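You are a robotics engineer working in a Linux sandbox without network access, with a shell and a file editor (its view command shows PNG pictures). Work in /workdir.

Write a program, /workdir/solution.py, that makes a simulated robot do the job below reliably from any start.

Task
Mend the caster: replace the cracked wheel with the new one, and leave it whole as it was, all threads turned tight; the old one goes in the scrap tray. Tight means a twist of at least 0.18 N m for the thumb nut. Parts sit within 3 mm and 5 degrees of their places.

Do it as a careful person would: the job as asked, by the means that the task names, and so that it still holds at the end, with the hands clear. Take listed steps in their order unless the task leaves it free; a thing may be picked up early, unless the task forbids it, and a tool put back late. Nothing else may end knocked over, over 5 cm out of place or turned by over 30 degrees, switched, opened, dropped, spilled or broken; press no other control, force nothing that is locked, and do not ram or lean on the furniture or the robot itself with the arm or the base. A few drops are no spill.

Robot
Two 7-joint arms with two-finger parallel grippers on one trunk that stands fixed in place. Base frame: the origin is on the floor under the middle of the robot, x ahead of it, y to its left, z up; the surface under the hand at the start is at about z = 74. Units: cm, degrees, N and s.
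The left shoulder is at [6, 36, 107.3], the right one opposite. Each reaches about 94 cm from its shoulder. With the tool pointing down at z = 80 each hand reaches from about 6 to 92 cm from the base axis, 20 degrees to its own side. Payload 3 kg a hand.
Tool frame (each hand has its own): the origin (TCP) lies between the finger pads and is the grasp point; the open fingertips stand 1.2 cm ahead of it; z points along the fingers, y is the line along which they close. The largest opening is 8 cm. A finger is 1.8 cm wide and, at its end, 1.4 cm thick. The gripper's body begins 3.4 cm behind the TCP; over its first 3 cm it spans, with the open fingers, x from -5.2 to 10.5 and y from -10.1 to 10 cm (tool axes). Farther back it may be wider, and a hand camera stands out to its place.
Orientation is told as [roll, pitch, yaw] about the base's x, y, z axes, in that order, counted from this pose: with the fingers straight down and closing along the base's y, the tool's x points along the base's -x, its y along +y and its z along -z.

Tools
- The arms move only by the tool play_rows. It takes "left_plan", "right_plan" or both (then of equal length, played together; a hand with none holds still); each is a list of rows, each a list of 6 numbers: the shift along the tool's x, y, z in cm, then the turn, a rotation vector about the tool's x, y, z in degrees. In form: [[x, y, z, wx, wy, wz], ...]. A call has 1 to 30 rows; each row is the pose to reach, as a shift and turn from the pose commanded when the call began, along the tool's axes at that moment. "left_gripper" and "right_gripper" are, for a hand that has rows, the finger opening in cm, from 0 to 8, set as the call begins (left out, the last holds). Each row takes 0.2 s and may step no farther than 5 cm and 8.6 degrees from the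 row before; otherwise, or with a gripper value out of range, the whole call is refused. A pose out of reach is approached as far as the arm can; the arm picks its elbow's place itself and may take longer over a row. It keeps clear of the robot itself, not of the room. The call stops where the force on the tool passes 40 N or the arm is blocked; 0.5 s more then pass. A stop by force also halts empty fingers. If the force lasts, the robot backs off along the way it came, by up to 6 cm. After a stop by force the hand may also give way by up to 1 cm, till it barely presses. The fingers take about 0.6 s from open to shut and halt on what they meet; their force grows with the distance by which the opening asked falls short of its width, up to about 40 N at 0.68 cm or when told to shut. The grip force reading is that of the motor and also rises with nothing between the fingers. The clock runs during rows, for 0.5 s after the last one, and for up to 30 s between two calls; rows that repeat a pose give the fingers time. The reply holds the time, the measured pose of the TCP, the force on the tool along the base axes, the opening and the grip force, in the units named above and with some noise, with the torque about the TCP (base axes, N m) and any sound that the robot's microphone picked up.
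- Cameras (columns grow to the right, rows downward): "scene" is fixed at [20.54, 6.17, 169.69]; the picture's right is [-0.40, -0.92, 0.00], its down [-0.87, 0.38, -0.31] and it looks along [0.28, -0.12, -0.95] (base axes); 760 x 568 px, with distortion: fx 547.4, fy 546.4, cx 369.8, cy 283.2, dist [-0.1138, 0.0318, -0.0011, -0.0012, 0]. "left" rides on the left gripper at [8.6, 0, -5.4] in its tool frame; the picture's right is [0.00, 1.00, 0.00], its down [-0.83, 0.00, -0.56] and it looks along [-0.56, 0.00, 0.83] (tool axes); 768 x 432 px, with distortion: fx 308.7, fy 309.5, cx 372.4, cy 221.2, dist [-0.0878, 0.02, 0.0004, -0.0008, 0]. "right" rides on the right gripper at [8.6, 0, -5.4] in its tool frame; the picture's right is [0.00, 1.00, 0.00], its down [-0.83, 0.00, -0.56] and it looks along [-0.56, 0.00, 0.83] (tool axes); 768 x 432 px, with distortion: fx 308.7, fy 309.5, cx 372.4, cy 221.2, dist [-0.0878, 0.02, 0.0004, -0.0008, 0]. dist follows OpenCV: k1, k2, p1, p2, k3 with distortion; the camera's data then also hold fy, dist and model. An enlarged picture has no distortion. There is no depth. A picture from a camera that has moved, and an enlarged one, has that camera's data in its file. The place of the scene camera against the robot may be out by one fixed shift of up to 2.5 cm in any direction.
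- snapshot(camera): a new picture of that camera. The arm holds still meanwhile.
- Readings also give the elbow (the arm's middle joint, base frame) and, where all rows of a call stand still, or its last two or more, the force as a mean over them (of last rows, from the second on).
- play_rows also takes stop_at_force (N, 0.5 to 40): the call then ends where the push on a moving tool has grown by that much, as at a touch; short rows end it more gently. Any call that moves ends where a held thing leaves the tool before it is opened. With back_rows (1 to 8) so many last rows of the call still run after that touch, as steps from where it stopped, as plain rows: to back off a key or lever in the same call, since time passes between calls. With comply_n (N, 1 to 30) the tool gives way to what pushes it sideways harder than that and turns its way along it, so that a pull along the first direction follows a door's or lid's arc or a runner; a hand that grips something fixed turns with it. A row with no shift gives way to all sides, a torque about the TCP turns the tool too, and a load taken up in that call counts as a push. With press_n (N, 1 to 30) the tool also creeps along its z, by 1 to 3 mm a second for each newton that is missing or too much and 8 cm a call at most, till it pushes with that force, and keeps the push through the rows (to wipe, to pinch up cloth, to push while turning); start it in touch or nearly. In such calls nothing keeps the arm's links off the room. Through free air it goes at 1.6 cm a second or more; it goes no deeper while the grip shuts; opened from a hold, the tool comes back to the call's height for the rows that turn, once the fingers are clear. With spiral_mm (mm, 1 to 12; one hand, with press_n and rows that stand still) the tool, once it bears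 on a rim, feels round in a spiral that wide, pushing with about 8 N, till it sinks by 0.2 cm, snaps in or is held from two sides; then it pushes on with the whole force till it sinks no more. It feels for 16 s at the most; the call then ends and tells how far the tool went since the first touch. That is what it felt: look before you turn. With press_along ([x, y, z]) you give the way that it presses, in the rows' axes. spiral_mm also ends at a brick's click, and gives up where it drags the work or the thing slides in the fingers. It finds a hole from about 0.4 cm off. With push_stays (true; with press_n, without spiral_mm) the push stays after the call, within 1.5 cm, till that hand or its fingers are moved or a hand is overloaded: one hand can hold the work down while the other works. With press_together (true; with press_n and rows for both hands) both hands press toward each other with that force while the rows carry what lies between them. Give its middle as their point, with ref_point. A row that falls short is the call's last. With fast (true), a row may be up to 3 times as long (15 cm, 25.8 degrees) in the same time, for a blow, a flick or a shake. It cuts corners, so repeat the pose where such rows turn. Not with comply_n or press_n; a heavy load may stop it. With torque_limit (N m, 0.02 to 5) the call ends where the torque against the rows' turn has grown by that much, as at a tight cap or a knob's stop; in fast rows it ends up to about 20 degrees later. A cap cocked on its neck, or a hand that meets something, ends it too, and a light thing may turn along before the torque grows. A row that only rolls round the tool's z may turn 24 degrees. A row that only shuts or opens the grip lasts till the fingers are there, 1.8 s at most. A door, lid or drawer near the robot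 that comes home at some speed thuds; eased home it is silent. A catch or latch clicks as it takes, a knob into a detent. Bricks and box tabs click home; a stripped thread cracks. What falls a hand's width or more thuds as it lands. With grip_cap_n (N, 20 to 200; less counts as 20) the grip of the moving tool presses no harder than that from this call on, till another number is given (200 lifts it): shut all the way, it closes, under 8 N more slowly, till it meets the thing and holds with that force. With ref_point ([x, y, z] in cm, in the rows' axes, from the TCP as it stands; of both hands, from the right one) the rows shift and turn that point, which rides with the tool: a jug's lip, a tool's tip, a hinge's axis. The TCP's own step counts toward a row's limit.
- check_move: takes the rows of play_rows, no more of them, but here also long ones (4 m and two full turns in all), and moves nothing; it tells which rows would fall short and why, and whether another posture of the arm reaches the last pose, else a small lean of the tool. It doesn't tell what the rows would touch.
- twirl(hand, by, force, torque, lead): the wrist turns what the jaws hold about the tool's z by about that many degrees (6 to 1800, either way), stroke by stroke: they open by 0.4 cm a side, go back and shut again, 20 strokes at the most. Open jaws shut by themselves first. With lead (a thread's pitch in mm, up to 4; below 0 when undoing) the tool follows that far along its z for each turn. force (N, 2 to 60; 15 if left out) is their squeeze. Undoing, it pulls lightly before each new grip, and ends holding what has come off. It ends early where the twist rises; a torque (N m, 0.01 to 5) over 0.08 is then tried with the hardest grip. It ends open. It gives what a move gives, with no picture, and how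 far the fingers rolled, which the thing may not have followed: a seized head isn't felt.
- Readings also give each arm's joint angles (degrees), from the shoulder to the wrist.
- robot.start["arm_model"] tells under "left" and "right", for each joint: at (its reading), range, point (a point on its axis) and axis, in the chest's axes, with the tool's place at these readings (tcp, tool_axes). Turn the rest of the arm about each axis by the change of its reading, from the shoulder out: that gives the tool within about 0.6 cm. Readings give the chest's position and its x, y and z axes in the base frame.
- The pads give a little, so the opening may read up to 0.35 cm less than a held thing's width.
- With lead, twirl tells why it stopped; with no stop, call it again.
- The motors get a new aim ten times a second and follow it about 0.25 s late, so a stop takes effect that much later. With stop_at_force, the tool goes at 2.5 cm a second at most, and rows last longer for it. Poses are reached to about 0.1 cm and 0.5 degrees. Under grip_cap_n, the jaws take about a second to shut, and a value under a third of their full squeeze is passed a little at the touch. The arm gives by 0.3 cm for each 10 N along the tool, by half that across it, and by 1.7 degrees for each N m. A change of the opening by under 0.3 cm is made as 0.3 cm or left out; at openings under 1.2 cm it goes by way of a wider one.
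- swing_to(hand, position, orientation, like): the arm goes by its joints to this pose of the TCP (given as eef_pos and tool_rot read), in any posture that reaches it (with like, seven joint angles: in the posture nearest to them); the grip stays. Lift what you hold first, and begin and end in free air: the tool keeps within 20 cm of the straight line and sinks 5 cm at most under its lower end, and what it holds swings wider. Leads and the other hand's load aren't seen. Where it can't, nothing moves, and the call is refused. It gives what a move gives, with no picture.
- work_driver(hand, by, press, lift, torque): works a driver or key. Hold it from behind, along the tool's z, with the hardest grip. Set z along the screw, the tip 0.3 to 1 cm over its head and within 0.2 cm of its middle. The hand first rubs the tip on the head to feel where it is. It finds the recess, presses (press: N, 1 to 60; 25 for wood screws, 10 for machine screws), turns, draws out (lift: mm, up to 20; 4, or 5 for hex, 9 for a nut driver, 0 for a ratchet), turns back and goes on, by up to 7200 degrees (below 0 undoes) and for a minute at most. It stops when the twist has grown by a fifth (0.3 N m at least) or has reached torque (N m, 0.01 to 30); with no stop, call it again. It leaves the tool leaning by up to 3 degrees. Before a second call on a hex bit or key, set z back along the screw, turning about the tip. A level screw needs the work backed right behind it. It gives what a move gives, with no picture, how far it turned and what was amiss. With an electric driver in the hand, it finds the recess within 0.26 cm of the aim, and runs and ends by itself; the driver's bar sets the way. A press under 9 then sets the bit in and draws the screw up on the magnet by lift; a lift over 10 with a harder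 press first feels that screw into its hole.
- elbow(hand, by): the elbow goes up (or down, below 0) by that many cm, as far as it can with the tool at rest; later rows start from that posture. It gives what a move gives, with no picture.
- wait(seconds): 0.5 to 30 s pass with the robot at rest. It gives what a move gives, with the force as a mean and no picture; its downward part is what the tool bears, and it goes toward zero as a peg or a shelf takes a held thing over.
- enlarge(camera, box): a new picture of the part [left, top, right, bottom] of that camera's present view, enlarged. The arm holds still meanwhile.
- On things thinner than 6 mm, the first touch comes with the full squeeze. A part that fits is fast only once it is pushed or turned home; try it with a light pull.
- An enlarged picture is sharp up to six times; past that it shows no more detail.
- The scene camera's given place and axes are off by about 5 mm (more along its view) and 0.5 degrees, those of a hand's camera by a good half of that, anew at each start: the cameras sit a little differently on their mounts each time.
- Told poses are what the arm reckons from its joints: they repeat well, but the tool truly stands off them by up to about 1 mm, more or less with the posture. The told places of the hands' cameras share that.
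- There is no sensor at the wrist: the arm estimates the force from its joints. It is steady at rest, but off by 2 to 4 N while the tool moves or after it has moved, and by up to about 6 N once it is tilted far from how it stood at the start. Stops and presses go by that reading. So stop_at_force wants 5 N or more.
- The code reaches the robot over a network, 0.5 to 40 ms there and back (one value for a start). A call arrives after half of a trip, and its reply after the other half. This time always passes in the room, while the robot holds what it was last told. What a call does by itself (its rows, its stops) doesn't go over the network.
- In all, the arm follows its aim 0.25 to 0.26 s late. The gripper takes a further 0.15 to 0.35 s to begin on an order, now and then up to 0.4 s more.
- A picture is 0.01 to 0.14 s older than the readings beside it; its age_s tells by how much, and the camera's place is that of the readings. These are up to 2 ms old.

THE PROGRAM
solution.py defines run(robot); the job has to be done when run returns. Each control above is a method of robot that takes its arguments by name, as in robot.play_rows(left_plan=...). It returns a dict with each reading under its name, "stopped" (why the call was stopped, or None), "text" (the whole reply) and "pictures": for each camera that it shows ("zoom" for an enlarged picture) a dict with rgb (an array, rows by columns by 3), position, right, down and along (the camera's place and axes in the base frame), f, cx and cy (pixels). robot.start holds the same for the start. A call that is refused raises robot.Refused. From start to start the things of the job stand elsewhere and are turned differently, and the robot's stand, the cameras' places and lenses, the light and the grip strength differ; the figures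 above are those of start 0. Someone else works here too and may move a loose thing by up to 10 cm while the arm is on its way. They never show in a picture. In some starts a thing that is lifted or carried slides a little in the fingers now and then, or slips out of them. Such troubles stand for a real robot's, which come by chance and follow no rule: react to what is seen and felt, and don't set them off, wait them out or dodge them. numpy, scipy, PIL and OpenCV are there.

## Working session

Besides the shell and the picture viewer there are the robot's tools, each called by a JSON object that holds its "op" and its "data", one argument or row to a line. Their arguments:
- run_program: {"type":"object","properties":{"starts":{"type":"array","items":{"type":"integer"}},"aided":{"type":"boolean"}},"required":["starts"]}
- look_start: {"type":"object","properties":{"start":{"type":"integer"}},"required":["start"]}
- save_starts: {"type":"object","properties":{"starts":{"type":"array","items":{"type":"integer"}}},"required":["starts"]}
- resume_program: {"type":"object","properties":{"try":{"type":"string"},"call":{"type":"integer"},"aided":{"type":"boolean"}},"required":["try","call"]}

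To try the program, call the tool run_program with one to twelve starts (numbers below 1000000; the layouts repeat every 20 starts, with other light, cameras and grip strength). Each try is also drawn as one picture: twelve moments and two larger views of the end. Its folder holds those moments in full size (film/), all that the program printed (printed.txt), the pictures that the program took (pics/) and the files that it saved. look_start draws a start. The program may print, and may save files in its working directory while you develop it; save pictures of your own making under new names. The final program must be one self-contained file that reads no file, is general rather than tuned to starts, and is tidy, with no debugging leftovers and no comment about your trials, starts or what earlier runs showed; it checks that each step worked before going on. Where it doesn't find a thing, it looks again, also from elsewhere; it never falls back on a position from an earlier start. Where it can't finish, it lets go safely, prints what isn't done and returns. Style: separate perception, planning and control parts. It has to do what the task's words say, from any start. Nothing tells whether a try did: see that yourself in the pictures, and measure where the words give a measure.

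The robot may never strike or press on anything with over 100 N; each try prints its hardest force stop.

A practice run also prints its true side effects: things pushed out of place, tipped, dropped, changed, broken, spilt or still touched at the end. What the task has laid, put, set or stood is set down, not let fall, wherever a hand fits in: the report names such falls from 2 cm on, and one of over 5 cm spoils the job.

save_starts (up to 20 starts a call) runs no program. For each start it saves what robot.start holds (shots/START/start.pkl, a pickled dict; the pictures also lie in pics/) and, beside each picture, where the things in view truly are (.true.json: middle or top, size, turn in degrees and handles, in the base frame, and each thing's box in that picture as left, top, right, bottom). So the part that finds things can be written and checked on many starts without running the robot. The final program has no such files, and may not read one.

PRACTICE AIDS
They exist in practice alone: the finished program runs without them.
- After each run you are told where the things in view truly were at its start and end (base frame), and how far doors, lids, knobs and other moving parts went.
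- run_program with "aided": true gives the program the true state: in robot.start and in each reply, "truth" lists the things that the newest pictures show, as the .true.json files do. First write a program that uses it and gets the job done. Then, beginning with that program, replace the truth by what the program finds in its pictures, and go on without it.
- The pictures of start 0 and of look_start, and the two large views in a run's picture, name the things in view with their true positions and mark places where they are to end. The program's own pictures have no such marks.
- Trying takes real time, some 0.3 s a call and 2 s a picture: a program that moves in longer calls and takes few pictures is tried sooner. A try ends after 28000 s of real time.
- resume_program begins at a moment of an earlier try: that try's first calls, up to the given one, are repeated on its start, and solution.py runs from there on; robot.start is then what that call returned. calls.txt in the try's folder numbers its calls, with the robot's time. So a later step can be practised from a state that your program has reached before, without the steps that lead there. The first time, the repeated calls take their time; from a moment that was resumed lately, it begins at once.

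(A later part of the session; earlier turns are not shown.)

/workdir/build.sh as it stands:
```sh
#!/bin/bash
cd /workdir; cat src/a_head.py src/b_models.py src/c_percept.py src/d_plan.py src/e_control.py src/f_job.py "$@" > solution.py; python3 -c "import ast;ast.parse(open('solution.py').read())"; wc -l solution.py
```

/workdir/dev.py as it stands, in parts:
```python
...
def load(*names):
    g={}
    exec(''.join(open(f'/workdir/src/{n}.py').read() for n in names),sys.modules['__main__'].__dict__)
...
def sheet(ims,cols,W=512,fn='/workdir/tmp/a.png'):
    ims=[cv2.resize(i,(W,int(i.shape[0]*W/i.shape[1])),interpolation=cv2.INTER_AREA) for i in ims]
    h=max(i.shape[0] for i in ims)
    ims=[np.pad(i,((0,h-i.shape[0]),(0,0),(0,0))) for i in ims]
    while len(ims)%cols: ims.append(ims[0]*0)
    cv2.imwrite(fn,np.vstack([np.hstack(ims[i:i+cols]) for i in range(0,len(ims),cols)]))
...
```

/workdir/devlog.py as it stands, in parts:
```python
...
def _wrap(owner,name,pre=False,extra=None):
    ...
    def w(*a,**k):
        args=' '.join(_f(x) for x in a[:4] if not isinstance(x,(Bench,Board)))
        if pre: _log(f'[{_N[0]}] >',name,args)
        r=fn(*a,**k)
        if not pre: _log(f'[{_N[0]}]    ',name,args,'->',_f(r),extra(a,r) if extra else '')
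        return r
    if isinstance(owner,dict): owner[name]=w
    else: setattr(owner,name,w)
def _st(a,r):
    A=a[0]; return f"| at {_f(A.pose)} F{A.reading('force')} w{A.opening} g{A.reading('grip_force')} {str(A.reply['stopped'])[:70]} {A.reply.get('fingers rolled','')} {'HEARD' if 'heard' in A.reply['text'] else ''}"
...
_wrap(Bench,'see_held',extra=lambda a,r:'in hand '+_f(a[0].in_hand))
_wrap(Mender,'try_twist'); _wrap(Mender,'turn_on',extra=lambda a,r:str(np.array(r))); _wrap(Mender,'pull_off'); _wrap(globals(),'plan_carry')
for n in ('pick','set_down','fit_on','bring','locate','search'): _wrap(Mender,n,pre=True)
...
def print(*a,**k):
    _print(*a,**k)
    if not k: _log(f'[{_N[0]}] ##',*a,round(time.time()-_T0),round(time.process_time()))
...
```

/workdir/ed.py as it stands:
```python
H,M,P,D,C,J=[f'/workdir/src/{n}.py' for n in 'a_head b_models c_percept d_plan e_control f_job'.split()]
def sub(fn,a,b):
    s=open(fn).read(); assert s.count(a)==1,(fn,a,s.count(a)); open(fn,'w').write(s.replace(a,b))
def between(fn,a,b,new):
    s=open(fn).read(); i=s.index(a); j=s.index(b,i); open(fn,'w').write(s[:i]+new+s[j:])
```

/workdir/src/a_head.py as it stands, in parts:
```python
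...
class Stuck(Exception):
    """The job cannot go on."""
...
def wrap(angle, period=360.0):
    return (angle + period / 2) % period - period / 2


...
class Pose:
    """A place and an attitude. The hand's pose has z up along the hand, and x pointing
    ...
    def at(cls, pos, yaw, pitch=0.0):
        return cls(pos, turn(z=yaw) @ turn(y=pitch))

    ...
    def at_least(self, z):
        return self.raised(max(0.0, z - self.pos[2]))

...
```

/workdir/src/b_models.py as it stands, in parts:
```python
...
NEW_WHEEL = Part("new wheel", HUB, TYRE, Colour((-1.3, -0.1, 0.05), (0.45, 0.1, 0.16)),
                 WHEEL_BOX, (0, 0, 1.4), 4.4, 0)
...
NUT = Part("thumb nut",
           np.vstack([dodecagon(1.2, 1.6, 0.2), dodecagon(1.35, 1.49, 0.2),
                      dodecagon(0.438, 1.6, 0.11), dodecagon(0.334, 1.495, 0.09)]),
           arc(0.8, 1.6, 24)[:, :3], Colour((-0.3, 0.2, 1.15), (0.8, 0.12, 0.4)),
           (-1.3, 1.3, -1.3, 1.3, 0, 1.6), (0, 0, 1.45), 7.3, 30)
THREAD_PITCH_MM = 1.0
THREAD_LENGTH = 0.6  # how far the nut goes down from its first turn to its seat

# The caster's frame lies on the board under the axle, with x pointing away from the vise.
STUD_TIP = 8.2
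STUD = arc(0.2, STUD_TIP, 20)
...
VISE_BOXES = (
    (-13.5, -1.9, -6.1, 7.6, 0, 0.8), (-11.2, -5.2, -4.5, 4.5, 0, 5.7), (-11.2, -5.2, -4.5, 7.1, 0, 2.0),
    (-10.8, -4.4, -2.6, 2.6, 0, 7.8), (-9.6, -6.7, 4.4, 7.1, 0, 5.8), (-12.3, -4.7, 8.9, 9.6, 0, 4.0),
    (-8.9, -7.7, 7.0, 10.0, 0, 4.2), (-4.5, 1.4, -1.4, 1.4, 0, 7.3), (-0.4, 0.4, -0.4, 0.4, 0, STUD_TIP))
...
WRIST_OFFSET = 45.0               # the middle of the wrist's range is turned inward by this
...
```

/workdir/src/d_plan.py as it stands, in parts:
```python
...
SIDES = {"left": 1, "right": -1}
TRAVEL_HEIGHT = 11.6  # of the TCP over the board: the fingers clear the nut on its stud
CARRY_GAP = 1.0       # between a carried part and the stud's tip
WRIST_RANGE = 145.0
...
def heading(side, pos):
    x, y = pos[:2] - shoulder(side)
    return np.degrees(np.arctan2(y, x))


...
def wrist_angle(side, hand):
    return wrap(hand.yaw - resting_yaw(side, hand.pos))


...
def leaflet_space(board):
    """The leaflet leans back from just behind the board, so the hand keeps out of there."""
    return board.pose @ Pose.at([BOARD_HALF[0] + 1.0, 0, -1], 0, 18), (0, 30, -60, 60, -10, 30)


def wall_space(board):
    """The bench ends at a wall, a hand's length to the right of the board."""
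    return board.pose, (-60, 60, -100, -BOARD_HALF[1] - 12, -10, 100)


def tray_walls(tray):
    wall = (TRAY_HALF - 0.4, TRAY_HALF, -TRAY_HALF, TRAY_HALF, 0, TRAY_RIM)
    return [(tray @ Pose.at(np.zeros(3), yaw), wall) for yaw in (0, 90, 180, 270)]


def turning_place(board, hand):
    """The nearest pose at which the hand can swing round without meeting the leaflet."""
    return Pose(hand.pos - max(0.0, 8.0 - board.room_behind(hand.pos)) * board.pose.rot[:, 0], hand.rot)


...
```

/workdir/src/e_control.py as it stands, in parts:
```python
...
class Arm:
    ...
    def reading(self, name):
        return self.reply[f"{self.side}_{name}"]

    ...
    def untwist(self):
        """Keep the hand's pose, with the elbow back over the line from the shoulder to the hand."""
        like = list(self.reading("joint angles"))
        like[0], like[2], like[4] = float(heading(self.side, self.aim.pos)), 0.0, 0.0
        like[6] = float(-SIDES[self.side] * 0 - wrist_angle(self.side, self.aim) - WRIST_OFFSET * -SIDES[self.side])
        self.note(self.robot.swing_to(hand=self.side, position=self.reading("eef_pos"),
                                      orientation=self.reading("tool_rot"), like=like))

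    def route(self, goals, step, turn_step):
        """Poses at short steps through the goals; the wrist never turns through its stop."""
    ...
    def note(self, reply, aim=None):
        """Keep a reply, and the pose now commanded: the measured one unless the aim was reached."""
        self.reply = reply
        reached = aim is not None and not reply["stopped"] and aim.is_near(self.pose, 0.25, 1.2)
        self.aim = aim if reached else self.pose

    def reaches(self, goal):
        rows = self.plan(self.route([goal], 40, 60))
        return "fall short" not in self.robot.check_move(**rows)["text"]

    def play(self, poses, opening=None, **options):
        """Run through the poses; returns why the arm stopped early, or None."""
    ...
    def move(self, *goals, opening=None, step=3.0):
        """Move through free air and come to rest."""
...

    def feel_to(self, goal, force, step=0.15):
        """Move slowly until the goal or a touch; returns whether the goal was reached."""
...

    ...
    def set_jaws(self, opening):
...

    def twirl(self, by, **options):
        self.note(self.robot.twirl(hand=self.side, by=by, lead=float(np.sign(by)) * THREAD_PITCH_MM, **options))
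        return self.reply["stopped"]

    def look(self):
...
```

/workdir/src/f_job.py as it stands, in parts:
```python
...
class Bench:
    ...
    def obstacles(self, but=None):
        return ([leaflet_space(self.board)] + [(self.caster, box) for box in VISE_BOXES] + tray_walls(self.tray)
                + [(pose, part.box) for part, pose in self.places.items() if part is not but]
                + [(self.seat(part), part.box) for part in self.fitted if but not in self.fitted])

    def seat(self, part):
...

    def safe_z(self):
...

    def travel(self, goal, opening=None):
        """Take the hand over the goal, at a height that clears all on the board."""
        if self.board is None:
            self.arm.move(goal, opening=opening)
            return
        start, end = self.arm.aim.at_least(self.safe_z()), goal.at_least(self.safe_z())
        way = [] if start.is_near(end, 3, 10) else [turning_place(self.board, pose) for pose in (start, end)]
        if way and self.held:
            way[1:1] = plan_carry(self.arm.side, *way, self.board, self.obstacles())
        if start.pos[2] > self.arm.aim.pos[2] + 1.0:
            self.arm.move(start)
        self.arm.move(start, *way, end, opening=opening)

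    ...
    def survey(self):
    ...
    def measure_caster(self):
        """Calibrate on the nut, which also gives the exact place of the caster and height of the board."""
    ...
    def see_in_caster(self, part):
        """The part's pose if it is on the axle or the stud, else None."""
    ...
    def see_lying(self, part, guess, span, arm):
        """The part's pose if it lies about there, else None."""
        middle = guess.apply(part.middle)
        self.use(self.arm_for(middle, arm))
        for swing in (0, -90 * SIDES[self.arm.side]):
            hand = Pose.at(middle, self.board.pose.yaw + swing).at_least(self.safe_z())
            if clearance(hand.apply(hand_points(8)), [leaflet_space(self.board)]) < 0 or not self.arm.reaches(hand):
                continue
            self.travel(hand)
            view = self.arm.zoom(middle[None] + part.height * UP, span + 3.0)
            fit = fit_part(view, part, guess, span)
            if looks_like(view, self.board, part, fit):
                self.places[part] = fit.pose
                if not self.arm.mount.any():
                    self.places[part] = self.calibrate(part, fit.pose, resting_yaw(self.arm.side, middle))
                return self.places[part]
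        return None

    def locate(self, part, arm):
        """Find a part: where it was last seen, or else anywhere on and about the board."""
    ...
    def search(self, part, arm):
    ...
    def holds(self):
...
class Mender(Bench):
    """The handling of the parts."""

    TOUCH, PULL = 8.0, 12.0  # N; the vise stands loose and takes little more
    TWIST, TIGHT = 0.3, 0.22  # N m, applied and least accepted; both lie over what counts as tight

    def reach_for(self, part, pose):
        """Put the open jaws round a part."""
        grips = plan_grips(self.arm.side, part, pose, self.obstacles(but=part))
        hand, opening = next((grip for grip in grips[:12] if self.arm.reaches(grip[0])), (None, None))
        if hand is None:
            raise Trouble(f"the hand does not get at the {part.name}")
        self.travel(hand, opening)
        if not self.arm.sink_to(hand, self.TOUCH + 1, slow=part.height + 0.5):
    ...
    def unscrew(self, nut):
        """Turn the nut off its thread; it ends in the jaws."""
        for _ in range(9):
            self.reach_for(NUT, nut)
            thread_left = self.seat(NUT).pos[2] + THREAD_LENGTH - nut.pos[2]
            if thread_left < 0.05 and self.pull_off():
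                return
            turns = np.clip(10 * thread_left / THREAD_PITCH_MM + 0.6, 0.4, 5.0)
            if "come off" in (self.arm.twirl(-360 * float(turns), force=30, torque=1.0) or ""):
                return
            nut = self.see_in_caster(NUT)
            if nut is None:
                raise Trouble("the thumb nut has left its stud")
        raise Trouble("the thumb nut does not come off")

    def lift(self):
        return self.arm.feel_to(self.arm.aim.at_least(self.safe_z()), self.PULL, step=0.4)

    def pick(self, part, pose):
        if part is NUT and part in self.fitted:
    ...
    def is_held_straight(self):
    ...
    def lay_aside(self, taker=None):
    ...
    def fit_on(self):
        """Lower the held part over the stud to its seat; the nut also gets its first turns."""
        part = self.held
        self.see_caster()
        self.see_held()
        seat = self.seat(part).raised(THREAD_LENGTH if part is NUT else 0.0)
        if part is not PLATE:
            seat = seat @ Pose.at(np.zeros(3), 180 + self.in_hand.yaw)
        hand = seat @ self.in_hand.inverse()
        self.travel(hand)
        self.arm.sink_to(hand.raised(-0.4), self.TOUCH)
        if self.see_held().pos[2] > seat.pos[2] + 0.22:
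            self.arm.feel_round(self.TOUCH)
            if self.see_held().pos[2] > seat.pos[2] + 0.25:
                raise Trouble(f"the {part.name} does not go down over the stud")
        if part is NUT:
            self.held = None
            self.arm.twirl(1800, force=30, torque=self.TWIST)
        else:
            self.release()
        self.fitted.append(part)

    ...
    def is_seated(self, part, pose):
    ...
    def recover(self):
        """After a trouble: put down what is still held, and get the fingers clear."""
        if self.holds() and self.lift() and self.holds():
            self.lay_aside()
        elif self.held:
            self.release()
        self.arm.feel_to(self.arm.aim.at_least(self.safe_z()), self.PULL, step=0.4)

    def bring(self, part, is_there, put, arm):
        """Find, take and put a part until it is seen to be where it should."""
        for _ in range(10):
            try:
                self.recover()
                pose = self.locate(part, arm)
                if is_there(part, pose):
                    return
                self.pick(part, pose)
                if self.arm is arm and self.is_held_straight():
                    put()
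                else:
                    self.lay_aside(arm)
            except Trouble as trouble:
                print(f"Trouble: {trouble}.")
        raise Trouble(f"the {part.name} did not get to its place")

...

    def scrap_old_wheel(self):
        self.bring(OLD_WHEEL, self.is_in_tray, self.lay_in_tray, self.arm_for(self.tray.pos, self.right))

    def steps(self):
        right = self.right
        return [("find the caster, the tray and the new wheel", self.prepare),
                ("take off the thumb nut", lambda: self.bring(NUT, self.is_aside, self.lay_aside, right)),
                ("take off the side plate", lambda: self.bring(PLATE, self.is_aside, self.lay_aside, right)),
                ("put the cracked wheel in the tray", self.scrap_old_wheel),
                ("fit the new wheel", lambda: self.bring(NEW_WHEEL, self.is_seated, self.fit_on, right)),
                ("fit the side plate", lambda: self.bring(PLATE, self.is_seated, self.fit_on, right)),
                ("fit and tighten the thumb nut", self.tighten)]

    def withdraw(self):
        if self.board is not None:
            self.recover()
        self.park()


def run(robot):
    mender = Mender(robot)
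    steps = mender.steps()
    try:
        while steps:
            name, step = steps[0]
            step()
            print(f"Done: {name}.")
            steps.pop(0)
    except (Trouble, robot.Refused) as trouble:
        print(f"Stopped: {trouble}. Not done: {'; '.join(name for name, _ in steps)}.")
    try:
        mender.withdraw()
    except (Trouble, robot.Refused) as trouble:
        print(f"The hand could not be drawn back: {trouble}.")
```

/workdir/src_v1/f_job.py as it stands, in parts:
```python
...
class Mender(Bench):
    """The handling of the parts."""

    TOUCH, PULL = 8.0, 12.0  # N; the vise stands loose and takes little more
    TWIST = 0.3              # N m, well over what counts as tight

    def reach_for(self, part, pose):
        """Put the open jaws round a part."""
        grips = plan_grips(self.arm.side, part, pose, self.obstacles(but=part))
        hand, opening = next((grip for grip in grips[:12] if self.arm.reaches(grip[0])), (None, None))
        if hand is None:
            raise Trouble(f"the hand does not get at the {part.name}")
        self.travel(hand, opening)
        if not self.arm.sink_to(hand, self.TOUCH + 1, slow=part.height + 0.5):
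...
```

```bash
cd /workdir && python3 - <<'EOF'
from ed import *
between(C,'        like = list(self.reading','        self.note(self.robot.swing_to','''        sign, (_, lift, _, elbow, _, bend, _) = SIDES[self.side], self.reading("joint angles")
        like = [-sign * heading(self.side, self.aim.pos), lift, 0, elbow, 0, bend,
                sign * wrist_angle(self.side, self.aim) - WRIST_OFFSET]
''')
sub(C,'like=like))','like=list(map(float, like))))')
sub(J,'''        return ([leaflet_space(self.board)] + [(self.caster, box) for box in VISE_BOXES] + tray_walls(self.tray)
''','''        return ([leaflet_space(self.board), wall_space(self.board)]
                + [(self.caster, box) for box in VISE_BOXES] + tray_walls(self.tray)
''')
sub(J,'''        start, end = self.arm.aim.at_least''','''        if self.arm.is_twisted and self.held is None:
            clear = turning_place(self.board, self.arm.aim.at_least(self.board.z + SWING_HEIGHT))
            self.arm.move(self.arm.aim.at_least(self.safe_z()), clear)
            self.arm.untwist()
        start, end = self.arm.aim.at_least''')
sub(D,'CARRY_GAP = 1.0 ','SWING_HEIGHT = 22.0   # leaves room for the hand to dip while the arm changes its posture\nCARRY_GAP = 1.0 ')
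sub(J,'[leaflet_space(self.board)]) < 0 or not self.arm.reaches(hand):','self.obstacles()[:2]) < 0 or not self.arm.reaches(hand):')
sub(J,'''    TWIST, TIGHT = 0.3, 0.22  # N m, applied and least accepted; both lie over what counts as tight
''','''    TWIST = 0.3              # N m, well over what counts as tight
''')
between(J,'    def bring(','    def scrap_old_wheel','''    def persist(self, attempt, tries, failure):
        """Repeat an attempt, clearing up after each trouble, until it returns something."""
        for _ in range(tries):
            try:
                self.recover()
                result = attempt()
                if result:
                    return result
            except Trouble as trouble:
                print(f"Trouble: {trouble}.")
        raise Stuck(failure)

    def bring(self, part, is_there, put, arm):
        """Find, take and put a part until it is seen to be where it should; returns its pose."""
        def attempt():
            pose = self.locate(part, arm)
            if is_there(part, pose):
                return pose
            self.pick(part, pose)
            if self.arm is arm and self.is_held_straight():
                put()
            else:
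                self.lay_aside(arm)
            return None

        return self.persist(attempt, 12, f"the {part.name} did not get to its place")

    def wring(self):
        """Give the nut strokes with the hardest grip; returns whether it comes to stand still on its seat."""
        nut = self.see_in_caster(NUT)
        for _ in range(6):
            if nut is None or not self.is_seated(NUT, nut):
                break
            self.reach_for(NUT, nut)
            self.arm.set_jaws(0)
            stroke = self.arm.route([self.arm.aim @ Pose.at(np.zeros(3), -24)], 1, 4)
            self.arm.play(stroke, torque_limit=1.5 * self.TWIST)
            self.arm.set_jaws(NUT.width + 1.2)
            before, nut = nut, self.see_in_caster(NUT)
            if nut and abs(wrap(nut.yaw - before.yaw, NUT.period)) < 2.5:
                return True
        return False

    def screw_down(self):
        """Give the nut a run of turns; returns whether it met the twist and then stood still."""
        nut = self.bring(NUT, self.is_on_stud, self.fit_on, self.right)
        self.reach_for(NUT, nut)
        by = thread_angle(nut.pos[2] - self.seat(NUT).pos[2]) + 400
        stop = self.arm.twirl(by, force=30, torque=self.TWIST)
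        return "torque asked for" in stop and self.wring()

    def take_stock(self):
        self.survey()
        self.measure_caster()
        return self.search(NEW_WHEEL, self.right)

''')
sub(J,'''            turns = np.clip(10 * thread_left / THREAD_PITCH_MM + 0.6, 0.4, 5.0)
            if "come off" in (self.arm.twirl(-360 * float(turns), force=30, torque=1.0) or ""):
''','''            if "come off" in self.arm.twirl(-thread_angle(thread_left) - 200, force=30, torque=1.0):
''')
sub(C,'''        self.note(self.robot.twirl(hand=self.side, by=by, lead=float(np.sign(by)) * THREAD_PITCH_MM, **options))
        return self.reply["stopped"]
''','''        """Turn the nut stroke by stroke; returns the reason for an early end."""
        by, lead = float(np.clip(by, -1800, 1800)), float(np.sign(by) * THREAD_PITCH_MM)
        self.note(self.robot.twirl(hand=self.side, by=by, lead=lead, **options))
        return self.reply["stopped"] or ""
''')
sub(M,'''
# The caster's frame lies''','''

def thread_angle(length):
    """The turn that moves the nut so far along its thread."""
    return 360 * max(length, 0.0) / (THREAD_PITCH_MM / 10)


# The caster's frame lies''')
sub(J,'''self.arm.twirl(1800, force=30, torque=self.TWIST)
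        else''','''self.arm.twirl(thread_angle(THREAD_LENGTH), force=30, torque=self.TWIST)
        else''')
sub(J,'''the new wheel", self.prepare),''','''the new wheel",
                 lambda: self.persist(self.take_stock, 3, "the work place is not as expected")),''')
sub(J,'''the thumb nut", self.tighten)]''','''the thumb nut",
                 lambda: self.persist(self.screw_down, 8, "the thumb nut was not felt to get tight"))]''')
sub(J,'''        if self.holds() and self.lift() and self.holds():''','''        if self.board is None:
            return
        if self.holds() and self.lift() and self.holds():''')
sub(J,'''        self.arm.feel_to(self.arm.aim.at_least(self.safe_z()), self.PULL, step=0.4)

    def persist''','''        if self.arm.aim.pos[2] < self.safe_z() - 0.3:
            self.lift()

    def persist''')
sub(J,'''        if self.board is not None:
            self.recover()
''','''        self.recover()
''')
sub(J,'''    except (Trouble, robot.Refused) as trouble:
        print(f"Stopped''','''    except (Stuck, robot.Refused) as trouble:
        print(f"Stopped''')
sub('devlog.py',"_wrap(Mender,'try_twist'); _wrap(Mender,'turn_on',extra=lambda a,r:str(np.array(r))); ","_wrap(Mender,'wring'); _wrap(Arm,'untwist',extra=lambda a,r:_st(a,r)+str(a[0].reading('joint angles'))); ")
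sub('devlog.py',"            return r\n        return c","            if 'right_elbow' in r: print(_N[0],n,r['right_eef_pos'],r['right_elbow'],r['right_joint angles'],r['left_elbow'],r['left_joint angles'],r['right_torque'][2],str(r['stopped'])[:50],file=_J,flush=True)\n            return r\n        return c")
sub('devlog.py',"_N=[0];","_J=open('joints.txt','w'); _N=[0];")
EOF
./build.sh devlog.py
```

```text
1356 solution.py
```

{"op": "run_program", "data": {
  "starts": [63,79,64,62]
}}

```text
start 63: the program ran to its end; ended at 781 s after 230 calls; force stops 0; side effects: none; picture: runs/025_start63/film.png
truly, at the start (base frame, cm): caster vise middle [53.9, 6.4, 79.0], turned -132.0 degrees; new wheel middle [52.3, -19.1, 75.8], turned 70.0 degrees; side plate middle [49.4, 4.4, 81.8], turned -132.0 degrees; thumb nut middle [48.4, 3.2, 83.0], turned -132.0 degrees; cracked wheel middle [48.4, 3.3, 80.2], turned -132.0 degrees; scrap tray top [41.0, 32.1, 75.3], turned -90.0 degrees; scrap tray middle [41.0, 32.1, 76.0], turned -90.0 degrees; caster leaflet middle [82.4, 5.9, 87.3], turned -93.0 degrees; caster work board middle [50.1, 7.1, 74.4], turned -90.0 degrees
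truly, at the end (base frame, cm): caster vise middle [53.9, 6.3, 79.0], turned -132.0 degrees; new wheel middle [48.4, 3.0, 80.2], turned 53.0 degrees; side plate middle [49.4, 4.1, 81.8], turned -132.0 degrees; thumb nut middle [48.4, 3.0, 83.0], turned 35.0 degrees; cracked wheel middle [41.0, 31.8, 76.2], turned -97.0 degrees; scrap tray top [41.0, 32.1, 75.3], turned -90.0 degrees
Done: find the caster, the tray and the new wheel.
Done: take off the thumb nut.
Done: take off the side plate.
Done: put the cracked wheel in the tray.
Done: fit the new wheel.
Done: fit the side plate.
Done: fit and tighten the thumb nut.

start 79: the program ran to its end; ended at 873 s after 257 calls; force stops 0; side effects: none; picture: runs/025_start79/film.png
truly, at the start (base frame, cm): caster vise middle [50.6, -8.9, 79.0], turned -114.0 degrees; new wheel middle [45.4, -32.4, 75.8], turned -17.0 degrees; side plate middle [47.0, -12.3, 81.8], turned -114.0 degrees; thumb nut middle [46.4, -13.6, 83.0], turned -114.0 degrees; cracked wheel middle [46.4, -13.6, 80.2], turned -114.0 degrees; scrap tray top [37.0, 19.0, 75.3], turned -90.0 degrees; caster leaflet middle [76.8, 5.3, 87.3], turned -92.0 degrees; caster work board middle [46.0, -6.1, 74.4], turned -90.0 degrees; scrap tray middle [37.0, 19.0, 76.0], turned -90.0 degrees
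truly, at the end (base frame, cm): caster vise middle [50.4, -9.0, 79.0], turned -115.0 degrees; new wheel middle [46.1, -13.7, 80.2], turned -7.0 degrees; side plate middle [46.7, -12.4, 81.8], turned -115.0 degrees; thumb nut middle [46.1, -13.7, 83.0], turned 67.0 degrees; cracked wheel middle [37.3, 18.8, 76.2], turned -81.0 degrees; scrap tray top [37.0, 19.0, 75.3], turned -90.0 degrees
Done: find the caster, the tray and the new wheel.
Done: take off the thumb nut.
Done: take off the side plate.
Trouble: the cracked wheel sits askew in the jaws.
Done: put the cracked wheel in the tray.
Done: fit the new wheel.
Done: fit the side plate.
Done: fit and tighten the thumb nut.

start 64: the program ran to its end; ended at 908 s after 268 calls; force stops 0; side effects: none; picture: runs/025_start64/film.png
truly, at the start (base frame, cm): caster vise middle [58.7, -12.5, 79.0], turned -100.0 degrees; new wheel middle [72.5, -13.3, 75.8], turned -9.0 degrees; side plate middle [56.0, -16.7, 81.8], turned -100.0 degrees; thumb nut middle [55.8, -18.1, 83.0], turned -100.0 degrees; cracked wheel middle [55.8, -18.1, 80.2], turned -100.0 degrees; scrap tray top [50.6, 12.8, 75.3], turned -90.0 degrees; scrap tray middle [50.6, 12.8, 76.0], turned -90.0 degrees; caster work board middle [59.8, -12.1, 74.4], turned -90.0 degrees
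truly, at the end (base frame, cm): caster vise middle [58.6, -12.6, 79.0], turned -101.0 degrees; new wheel middle [55.6, -18.2, 80.2], turned 44.0 degrees; side plate middle [55.9, -16.8, 81.8], turned -101.0 degrees; thumb nut middle [55.6, -18.2, 83.0], turned -147.0 degrees; cracked wheel middle [50.6, 12.7, 76.2], turned -73.0 degrees; scrap tray top [50.6, 12.8, 75.3], turned -90.0 degrees
Done: find the caster, the tray and the new wheel.
Trouble: the right arm stopped: stopped in row 20 (right hand): the held thing left the tool; the commanded pose is now the measured one.
Done: take off the thumb nut.
Done: take off the side plate.
Done: put the cracked wheel in the tray.
Done: fit the new wheel.
Done: fit the side plate.
Done: fit and tighten the thumb nut.

start 62: the program ran to its end; ended at 876 s after 266 calls; force stops 0; side effects: none; picture: runs/025_start62/film.png
truly, at the start (base frame, cm): caster vise middle [56.3, 0.1, 79.0], turned -107.0 degrees; new wheel middle [62.7, -20.1, 75.8], turned 173.0 degrees; side plate middle [53.2, -3.7, 81.8], turned -107.0 degrees; thumb nut middle [52.8, -5.1, 83.0], turned -107.0 degrees; cracked wheel middle [52.8, -5.1, 80.2], turned -107.0 degrees; scrap tray top [53.4, 18.7, 75.3], turned -13.0 degrees; scrap tray middle [53.4, 18.7, 76.0], turned -13.0 degrees; caster work board middle [56.0, 7.1, 74.4], turned -90.0 degrees; caster leaflet middle [87.7, 15.7, 87.3], turned -94.0 degrees
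truly, at the end (base frame, cm): caster vise middle [56.2, 0.0, 79.0], turned -108.0 degrees; new wheel middle [52.5, -5.2, 80.2], turned -141.0 degrees; side plate middle [53.0, -3.7, 81.8], turned -108.0 degrees; thumb nut middle [52.5, -5.2, 83.0], turned -153.0 degrees; cracked wheel middle [53.5, 18.4, 76.2], turned -91.0 degrees; scrap tray top [53.4, 18.7, 75.3], turned -13.0 degrees
Done: find the caster, the tray and the new wheel.
Done: take off the thumb nut.
Done: take off the side plate.
Done: put the cracked wheel in the tray.
Trouble: the fingers met something by the new wheel.
Done: fit the new wheel.
Done: fit the side plate.
Done: fit and tighten the thumb nut.
```

```bash
cd /workdir; cat > js.py <<'EOF'
import sys,re,numpy as np,glob
for d in sys.argv[1:]:
    R=[]
    for l in open(d+'/joints.txt'):
        a=[eval(x) for x in re.findall(r'\[[^\]]*\]',l)[:5]]; R.append([int(l.split()[0])]+a[0]+a[1]+a[2]+a[3]+a[4])
    R=np.array(R); i=R[:,5].argmin()
    print(d,'min elbow y',R[i,5],'call',R[i,0],'hand',R[i,1:4],'max|j3|',np.abs(R[:,9]).max(),'min hand y',R[:,2].min(),'left elbow ymax',R[:,15].max(),'untwists',open(d+'/log.txt').read().count('untwist'))
EOF
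python3 js.py runs/025_*; grep -h untwist runs/025_*/log.txt | cut -c1-200 | head -8; for d in runs/025_*; do sed -n '/Done: fit the side plate/,$p' $d/log.txt | grep -E "twirl|wring|looks_like" | sed -E 's/ +/ /g; s/looks_like V[0-9]+ thumb nut Fit.P.\[ ?[-0-9.]+ [-0-9.]+ ([0-9. ]+)\] y([-0-9.]+).*/z\1 y\2/; s/twirl right ([0-9.]+) -> (.{0,9}).* ([-0-9.]+) *$/TW \1 \2 \3/' | tr '\n' ' '; echo; grep "torque" $d/joints.txt | awk '{print $1,$2}' | tr '\n' ' '; echo; done; grep -B6 -A3 "askew" runs/025_start79/log.txt | cut -c1-220;  grep -B5 -A12 "met something" runs/025_start62/log.txt | cut -c1-200
```

```text
runs/025_start62 min elbow y -42.29 call 266.0 hand [ 33.65 -28.71 112.  ] max|j3| 73.6 min hand y -28.71 left elbow ymax 34.49 untwists 2
runs/025_start63 min elbow y -47.71 call 229.0 hand [ 34.29 -29.17 112.02] max|j3| 59.4 min hand y -29.17 left elbow ymax 33.71 untwists 2
runs/025_start64 min elbow y -42.21 call 41.0 hand [ 55.64 -18.12  83.98] max|j3| 79.2 min hand y -34.02 left elbow ymax 35.6 untwists 2
runs/025_start79 min elbow y -44.5 call 155.0 hand [ 45.16 -32.47  96.91] max|j3| 106.3 min hand y -36.3 left elbow ymax 35.4 untwists 5
[43]     untwist right -> None | at P([52.72 -5.12 97.03] y-102.1 t0.2) F[-1.2, -0.1, -0.3] w4.12 g0.0 None  [-27.6, 19.7, 63.6, 121.9, -23.0, 51.5, -208.4]
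[55]     untwist right -> None | at P([52.74 -5.21 97.11] y-101.4 t0.6) F[-1.6, 0.3, -0.8] w4.12 g0.1 None  [94.1, 19.7, -63.4, 121.5, 22.7, 52.2, 118.9]
[45]     untwist right -> None | at P([48.39  3.24 97.01] y-86.8 t0.8) F[0.5, -0.9, -0.8] w4.12 g0.1 None  [89.3, 17.2, -48.3, 118.9, 15.7, 50.3, 118.9]
[55]     untwist right -> None | at P([48.33  3.2  96.97] y-96.3 t0.4) F[0.8, -1.2, -1.2] w4.12 g0.1 None  [-6.4, 18.6, 51.6, 118.3, -18.7, 51.9, -208.0]
[45]     untwist right -> None | at P([ 55.63 -18.05  97.07] y-114.6 t0.8) F[2.7, -2.0, -4.0] w4.12 g0.0 None  [96.7, 20.9, -78.9, 128.0, 25.9, 51.3, 116.2]
[57]     untwist right -> None | at P([ 55.67 -18.09  97.05] y-115.0 t0.1) F[1.7, -0.7, -1.3] w4.12 g0.0 None  [97.0, 20.5, -79.2, 128.4, 26.4, 50.6, 116.1]
[46]     untwist right -> None | at P([ 46.3  -13.68  97.  ] y-98.5 t0.2) F[-0.9, -0.2, -0.5] w4.14 g0.1 None  [-26.3, -11.1, 55.5, 142.1, 12.6, 45.1, 118.2]
[52]     untwist right -> None | at P([48.89 -8.18 96.94] y65.8 t0.2) F[-0.8, 1.7, -1.2] w4.14 g0.1 None  [28.0, 1.6, 5.0, 132.9, -0.5, 45.4, -32.5]
[192] z75.05 y58.0 [207] TW 2160.00 | at P([5 1080.0 [220] z82.71 y-119.4 [225] TW 1528.46 | at P([5 1080.0 [237] z82.39 y-119.1 [242] TW 400.00 the twist 53.0 [245] z82.38 y-118.5 [255] z82.37 y-121.3 [265] z82.4  y-123.2 [265] wring -> True  
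242 twirl 251 play_rows 
[174] z74.97 y25.6 [189] TW 2160.00 | at P([4 1040.0 [193] z82.66 y-138.2 [198] TW 1571.26 | at P([4 1050.0 [210] z82.36 y-147.1 [215] TW 468.89 the twist 82.0 [218] z82.34 y-113.1 [228] z82.34 y-144.5 [228] wring -> True  
215 twirl 224 play_rows 
[179] z74.98 y10.8 [195] z74.96 y34.8 [210] TW 2160.00 | at P([  1100.0 [222] z82.63 y-91.8 [227] TW 1444.54 | at P([  1090.0 [239] z82.31 y-93.2 [244] TW 400.00 the twist 53.0 [247] z82.31 y-111.2 [257] z82.3  y-85.1 [267] z82.3  y-86.3 [267] wring -> True  
244 twirl 253 play_rows 263 play_rows 
[201] z74.9  y43.8 [217] TW 2160.00 | at P([  1080.0 [229] z82.61 y-109.3 [234] TW 1523.02 | at P([  1030.0 [238] z82.31 y-120.5 [243] TW 478.48 the twist 63.0 [246] z82.28 y-111.7 [256] z82.28 y-112.4 [256] wring -> True  
243 twirl 
[111]     looks_like V22 cracked wheel Fit(P([ 46.22 -13.64  79.34] y-114.0 t0.0) s0.88) -> True [-0.47 -0.09  0.58]
[111] > pick cracked wheel P([ 46.22 -13.64  79.34] y-114.0 t0.0)
[115]     sink_to right P([ 46.22 -13.64  80.74] y71.0 t0.0) 9.00 -> True | at P([ 46.2  -13.69  80.72] y71.1 t0.2) F[-1.4, 0.0, -1.8] w6.54 g0.1 None  
[116]     set_jaws right 0 -> None | at P([ 46.21 -13.68  80.72] y71.1 t0.2) F[-1.2, -0.3, -2.0] w4.52 g39.5 None  
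[117]     lift  -> True | at P([ 46.21 -13.64  85.59] y71.1 t0.2) F[0.7, -0.7, -2.8] w4.54 g39.3 None  
[118]     fit_held V23 cracked wheel P([ 46.21 -13.64  85.59] y71.1 t0.2) P([ 0.05  0.   -1.38] y174.9 t0.2) -> Fit(P([ 46.41 -13.19  83.73] y-114.0 t2.4) s0.40) 
[118] ## Trouble: the cracked wheel sits askew in the jaws. 535 13
[119]     lift  -> True | at P([ 46.22 -13.65  85.59] y71.1 t0.2) F[0.7, -0.4, -2.8] w4.54 g39.0 None  
[119]     plan_parking right right cracked wheel P([ 0.05  0.   -1.38] y174.9 t0.2) -> P([ 51.53 -22.16  74.99] y-119.1 t0.0) 
[119] > set_down P([ 51.53 -22.16  74.99] y-119.1 t0.0)
[124] > bring new wheel is_seated fit_on
[124] > locate new wheel right
[127]     looks_like V27 new wheel Fit(P([ 62.7  -20.04  75.06] y0.0 t0.0) s1.00) -> True [-1.19 -0.11  0.06]
[127] > pick new wheel P([ 62.7  -20.04  75.06] y0.0 t0.0)
[131]     sink_to right P([ 62.7  -20.04  76.46] y65.0 t0.0) 9.00 -> False | at P([ 62.8  -19.94  78.05] y65.0 t0.6) F[0.2, 0.1, -0.4] w6.5 g0.1 stopped in row 12 (right hand): the force on the tool c
[131] ## Trouble: the fingers met something by the new wheel. 560 14
[133]     lift  -> True | at P([ 62.8  -20.    86.65] y65.0 t0.5) F[-0.9, -0.3, -0.4] w6.5 g0.1 None  
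[133] > locate new wheel right
[136]     looks_like V28 new wheel Fit(P([ 63.04 -19.98  74.8 ] y0.0 t0.0) s0.10) -> False [0.19 0.   0.01]
[139]     looks_like V29 new wheel Fit(P([ 64.09 -21.15  74.79] y0.0 t0.0) s0.11) -> False [0.11 0.   0.02]
[139] > search new wheel right
[142]     find_tray V30 -> P([53.39 18.6  75.09] y-12.8 t0.0) 
[142]     find_vise V30 -> [56.34  1.88 75.09] 
[143]     fit_vise V31 [56.34  1.88 75.09] -> Fit(P([52.69 -5.06 75.09] y-107.6 t0.0) s0.86) 
[143]     find_spots V30 new wheel -> [[ 66.5  -18.25  75.09], [ 67.75 -21.    75.09], [ 69.5  -18.5   75.09], [34.75  5.   75.09]] 
[146]     looks_like V32 new wheel Fit(P([ 67.63 -19.32  75.1 ] y0.0 t0.0) s1.00) -> True [-1.09 -0.13  0.06]
[146] > pick new wheel P([ 67.63 -19.32  75.1 ] y0.0 t0.0)
[150]     sink_to right P([ 67.63 -19.32  76.5 ] y25.0 t0.0) 9.00 -> True | at P([ 67.73 -19.25  76.51] y25.1 t0.1) F[-0.4, 0.7, 0.8] w6.5 g0.1 None  
```

```bash
cd /workdir && cat > vv.py <<'EOF'
import sys,pickle,cv2,numpy as np
def views(d):
    out=[]
    with open(d+'/views.pkl','rb') as f:
        while True:
            try: out.append(pickle.load(f))
            except EOFError: return out
def pic(q):
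    p=dict(q); p['rgb']=cv2.imdecode(np.frombuffer(q['jpg'],np.uint8),1)[:,:,::-1].copy(); return p
if __name__=='__main__':
    from dev import sheet
    V=views(sys.argv[1]); ims=[]
    for n in sys.argv[2:]:
        im=np.clip(255*(pic(V[int(n)])['rgb'][:,:,::-1]/255.)**0.7,0,255).astype(np.uint8).copy(); cv2.putText(im,'V'+n,(4,22),0,0.8,(0,255,255),2); ims.append(im)
    sheet(ims,min(3,len(ims)),440)
EOF
python3 vv.py runs/025_start79 23 24 25; grep -A16 "askew" runs/025_start79/log.txt | cut -c1-200 | tail -12; tail -4 runs/025_start63/joints.txt | cut -c1-120; grep -h "in hand" runs/02[15]_*/log.txt runs/016_*/log.txt | sed -E 's/.*in hand P\(\[ *([-0-9.]+) +([-0-9.]+) +([-0-9.]+) *\] y([-0-9.]+) t([0-9.]+).*/\1 \2 \3 \5/' | awk '{ if ($4>2.5 || $3<-1.6 || $3>-1.15 || $2>0.15 || $2<-0.15) print }' | tr '\n' ';'
```

```text
[122]     sink_to right P([ 51.51 -22.21  75.87] y66.0 t0.2) 7.00 -> False | at P([ 51.58 -22.19  76.66] y65.8 t0.4) F[-1.5, -1.7, -1.1] w4.54 g39.3 stopped in row 10 (right hand): the force on the to
[123]     set_jaws right 5.70 -> None | at P([ 51.58 -22.19  76.66] y65.8 t0.4) F[-1.5, -1.9, -0.9] w5.74 g0.0 None  
[125]     lift  -> True | at P([ 51.57 -22.24  86.63] y65.8 t0.4) F[-0.8, 0.2, 0.1] w5.74 g0.1 None  
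[125] > locate cracked wheel right
[128]     looks_like V24 cracked wheel Fit(P([ 51.52 -22.07  74.9 ] y-119.1 t0.0) s0.88) -> True [-0.16 -0.11  0.46]
[128] > pick cracked wheel P([ 51.52 -22.07  74.9 ] y-119.1 t0.0)
[132]     sink_to right P([ 51.52 -22.07  76.3 ] y65.9 t0.0) 9.00 -> True | at P([ 51.48 -22.09  76.26] y66.3 t0.2) F[0.1, -0.6, 0.5] w6.54 g0.0 None  
[133]     set_jaws right 0 -> None | at P([ 51.48 -22.09  76.27] y66.3 t0.2) F[0.1, -0.3, 0.9] w4.52 g38.9 None  
[135]     lift  -> True | at P([ 51.46 -22.07  85.6 ] y66.3 t0.2) F[-0.3, -1.2, -4.0] w4.52 g39.0 None  
[136]     fit_held V25 cracked wheel P([ 51.46 -22.07  85.6 ] y66.3 t0.2) P([ 0.04 -0.02 -1.36] y174.6 t0.2) -> Fit(P([ 51.45 -22.03  84.31] y-119.1 t0.1) s0.90) 
[136]     see_held  -> P([ 51.45 -22.03  84.31] y-119.1 t0.1) in hand P([ 0.03  0.03 -1.29] y174.6 t0.3)
[136]     plan_carry right P([ 51.52 -22.07  85.59] y65.9 t0.0) P([36.62 18.62 85.59] y105.7 t0.0) -> [P([ 39.61 -14.54  85.59] y80.2 t0.0), P([33.74 -2.48 85.59] y96.7 t0.0)] 
226 play_rows [48.45, 3.0, 86.7] [19.2, -21.6, 133.5] [51.1, 22.2, -8.4, 122.0, 5.4, 35.8, 3.8] [-12.48, 33.57, 134.09] 
227 play_rows [52.42, 7.52, 86.65] [21.99, -19.29, 130.4] [48.1, 30.4, -5.2, 107.8, 4.0, 42.1, -8.0] [-12.48, 33.57, 134
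229 play_rows [34.29, -29.17, 112.02] [-10.01, -47.71, 133.3] [30.5, -51.5, -13.3, 153.6, -10.7, 77.4, 24.1] [-12.48, 33
230 play_rows [34.04, -28.94, 111.99] [-10.31, -47.69, 133.09] [30.5, -52.0, -12.8, 154.1, -10.5, 77.3, 24.6] [-12.48, 3
0.09 -0. -1.88 0.0;0.02 0.06 -1.88 0.1;-0.08 -0.03 -1.62 0.4;-0.14 0.04 -1.62 0.3;-0.12 -0.03 -1.62 0.5;-1.33 -0.06 -1.63 1.0;-1.24 0.02 -1.63 1.2;-0.08 0.05 -1.77 0.2;-0.04 0.02 -1.76 0.2;-1.26 -0. -1.63 0.9;-1.46 -0.03 -1.85 0.8;0.1 0.02 -1.27 4.3;-0.16 -0.01 -1.61 0.1;0.09 0.04 -1.85 0.2;-0.03 0.04 -1.69 0.3;-0.04 -0.04 -1.13 1.0;-1.3 -0. -1.61 0.7;-1.42 -0.04 -1.62 1.1;-1.29 0. -1.61 1.0;-1.36 0.01 -1.64 0.8;-1.33 0.02 -1.63 1.0;
```

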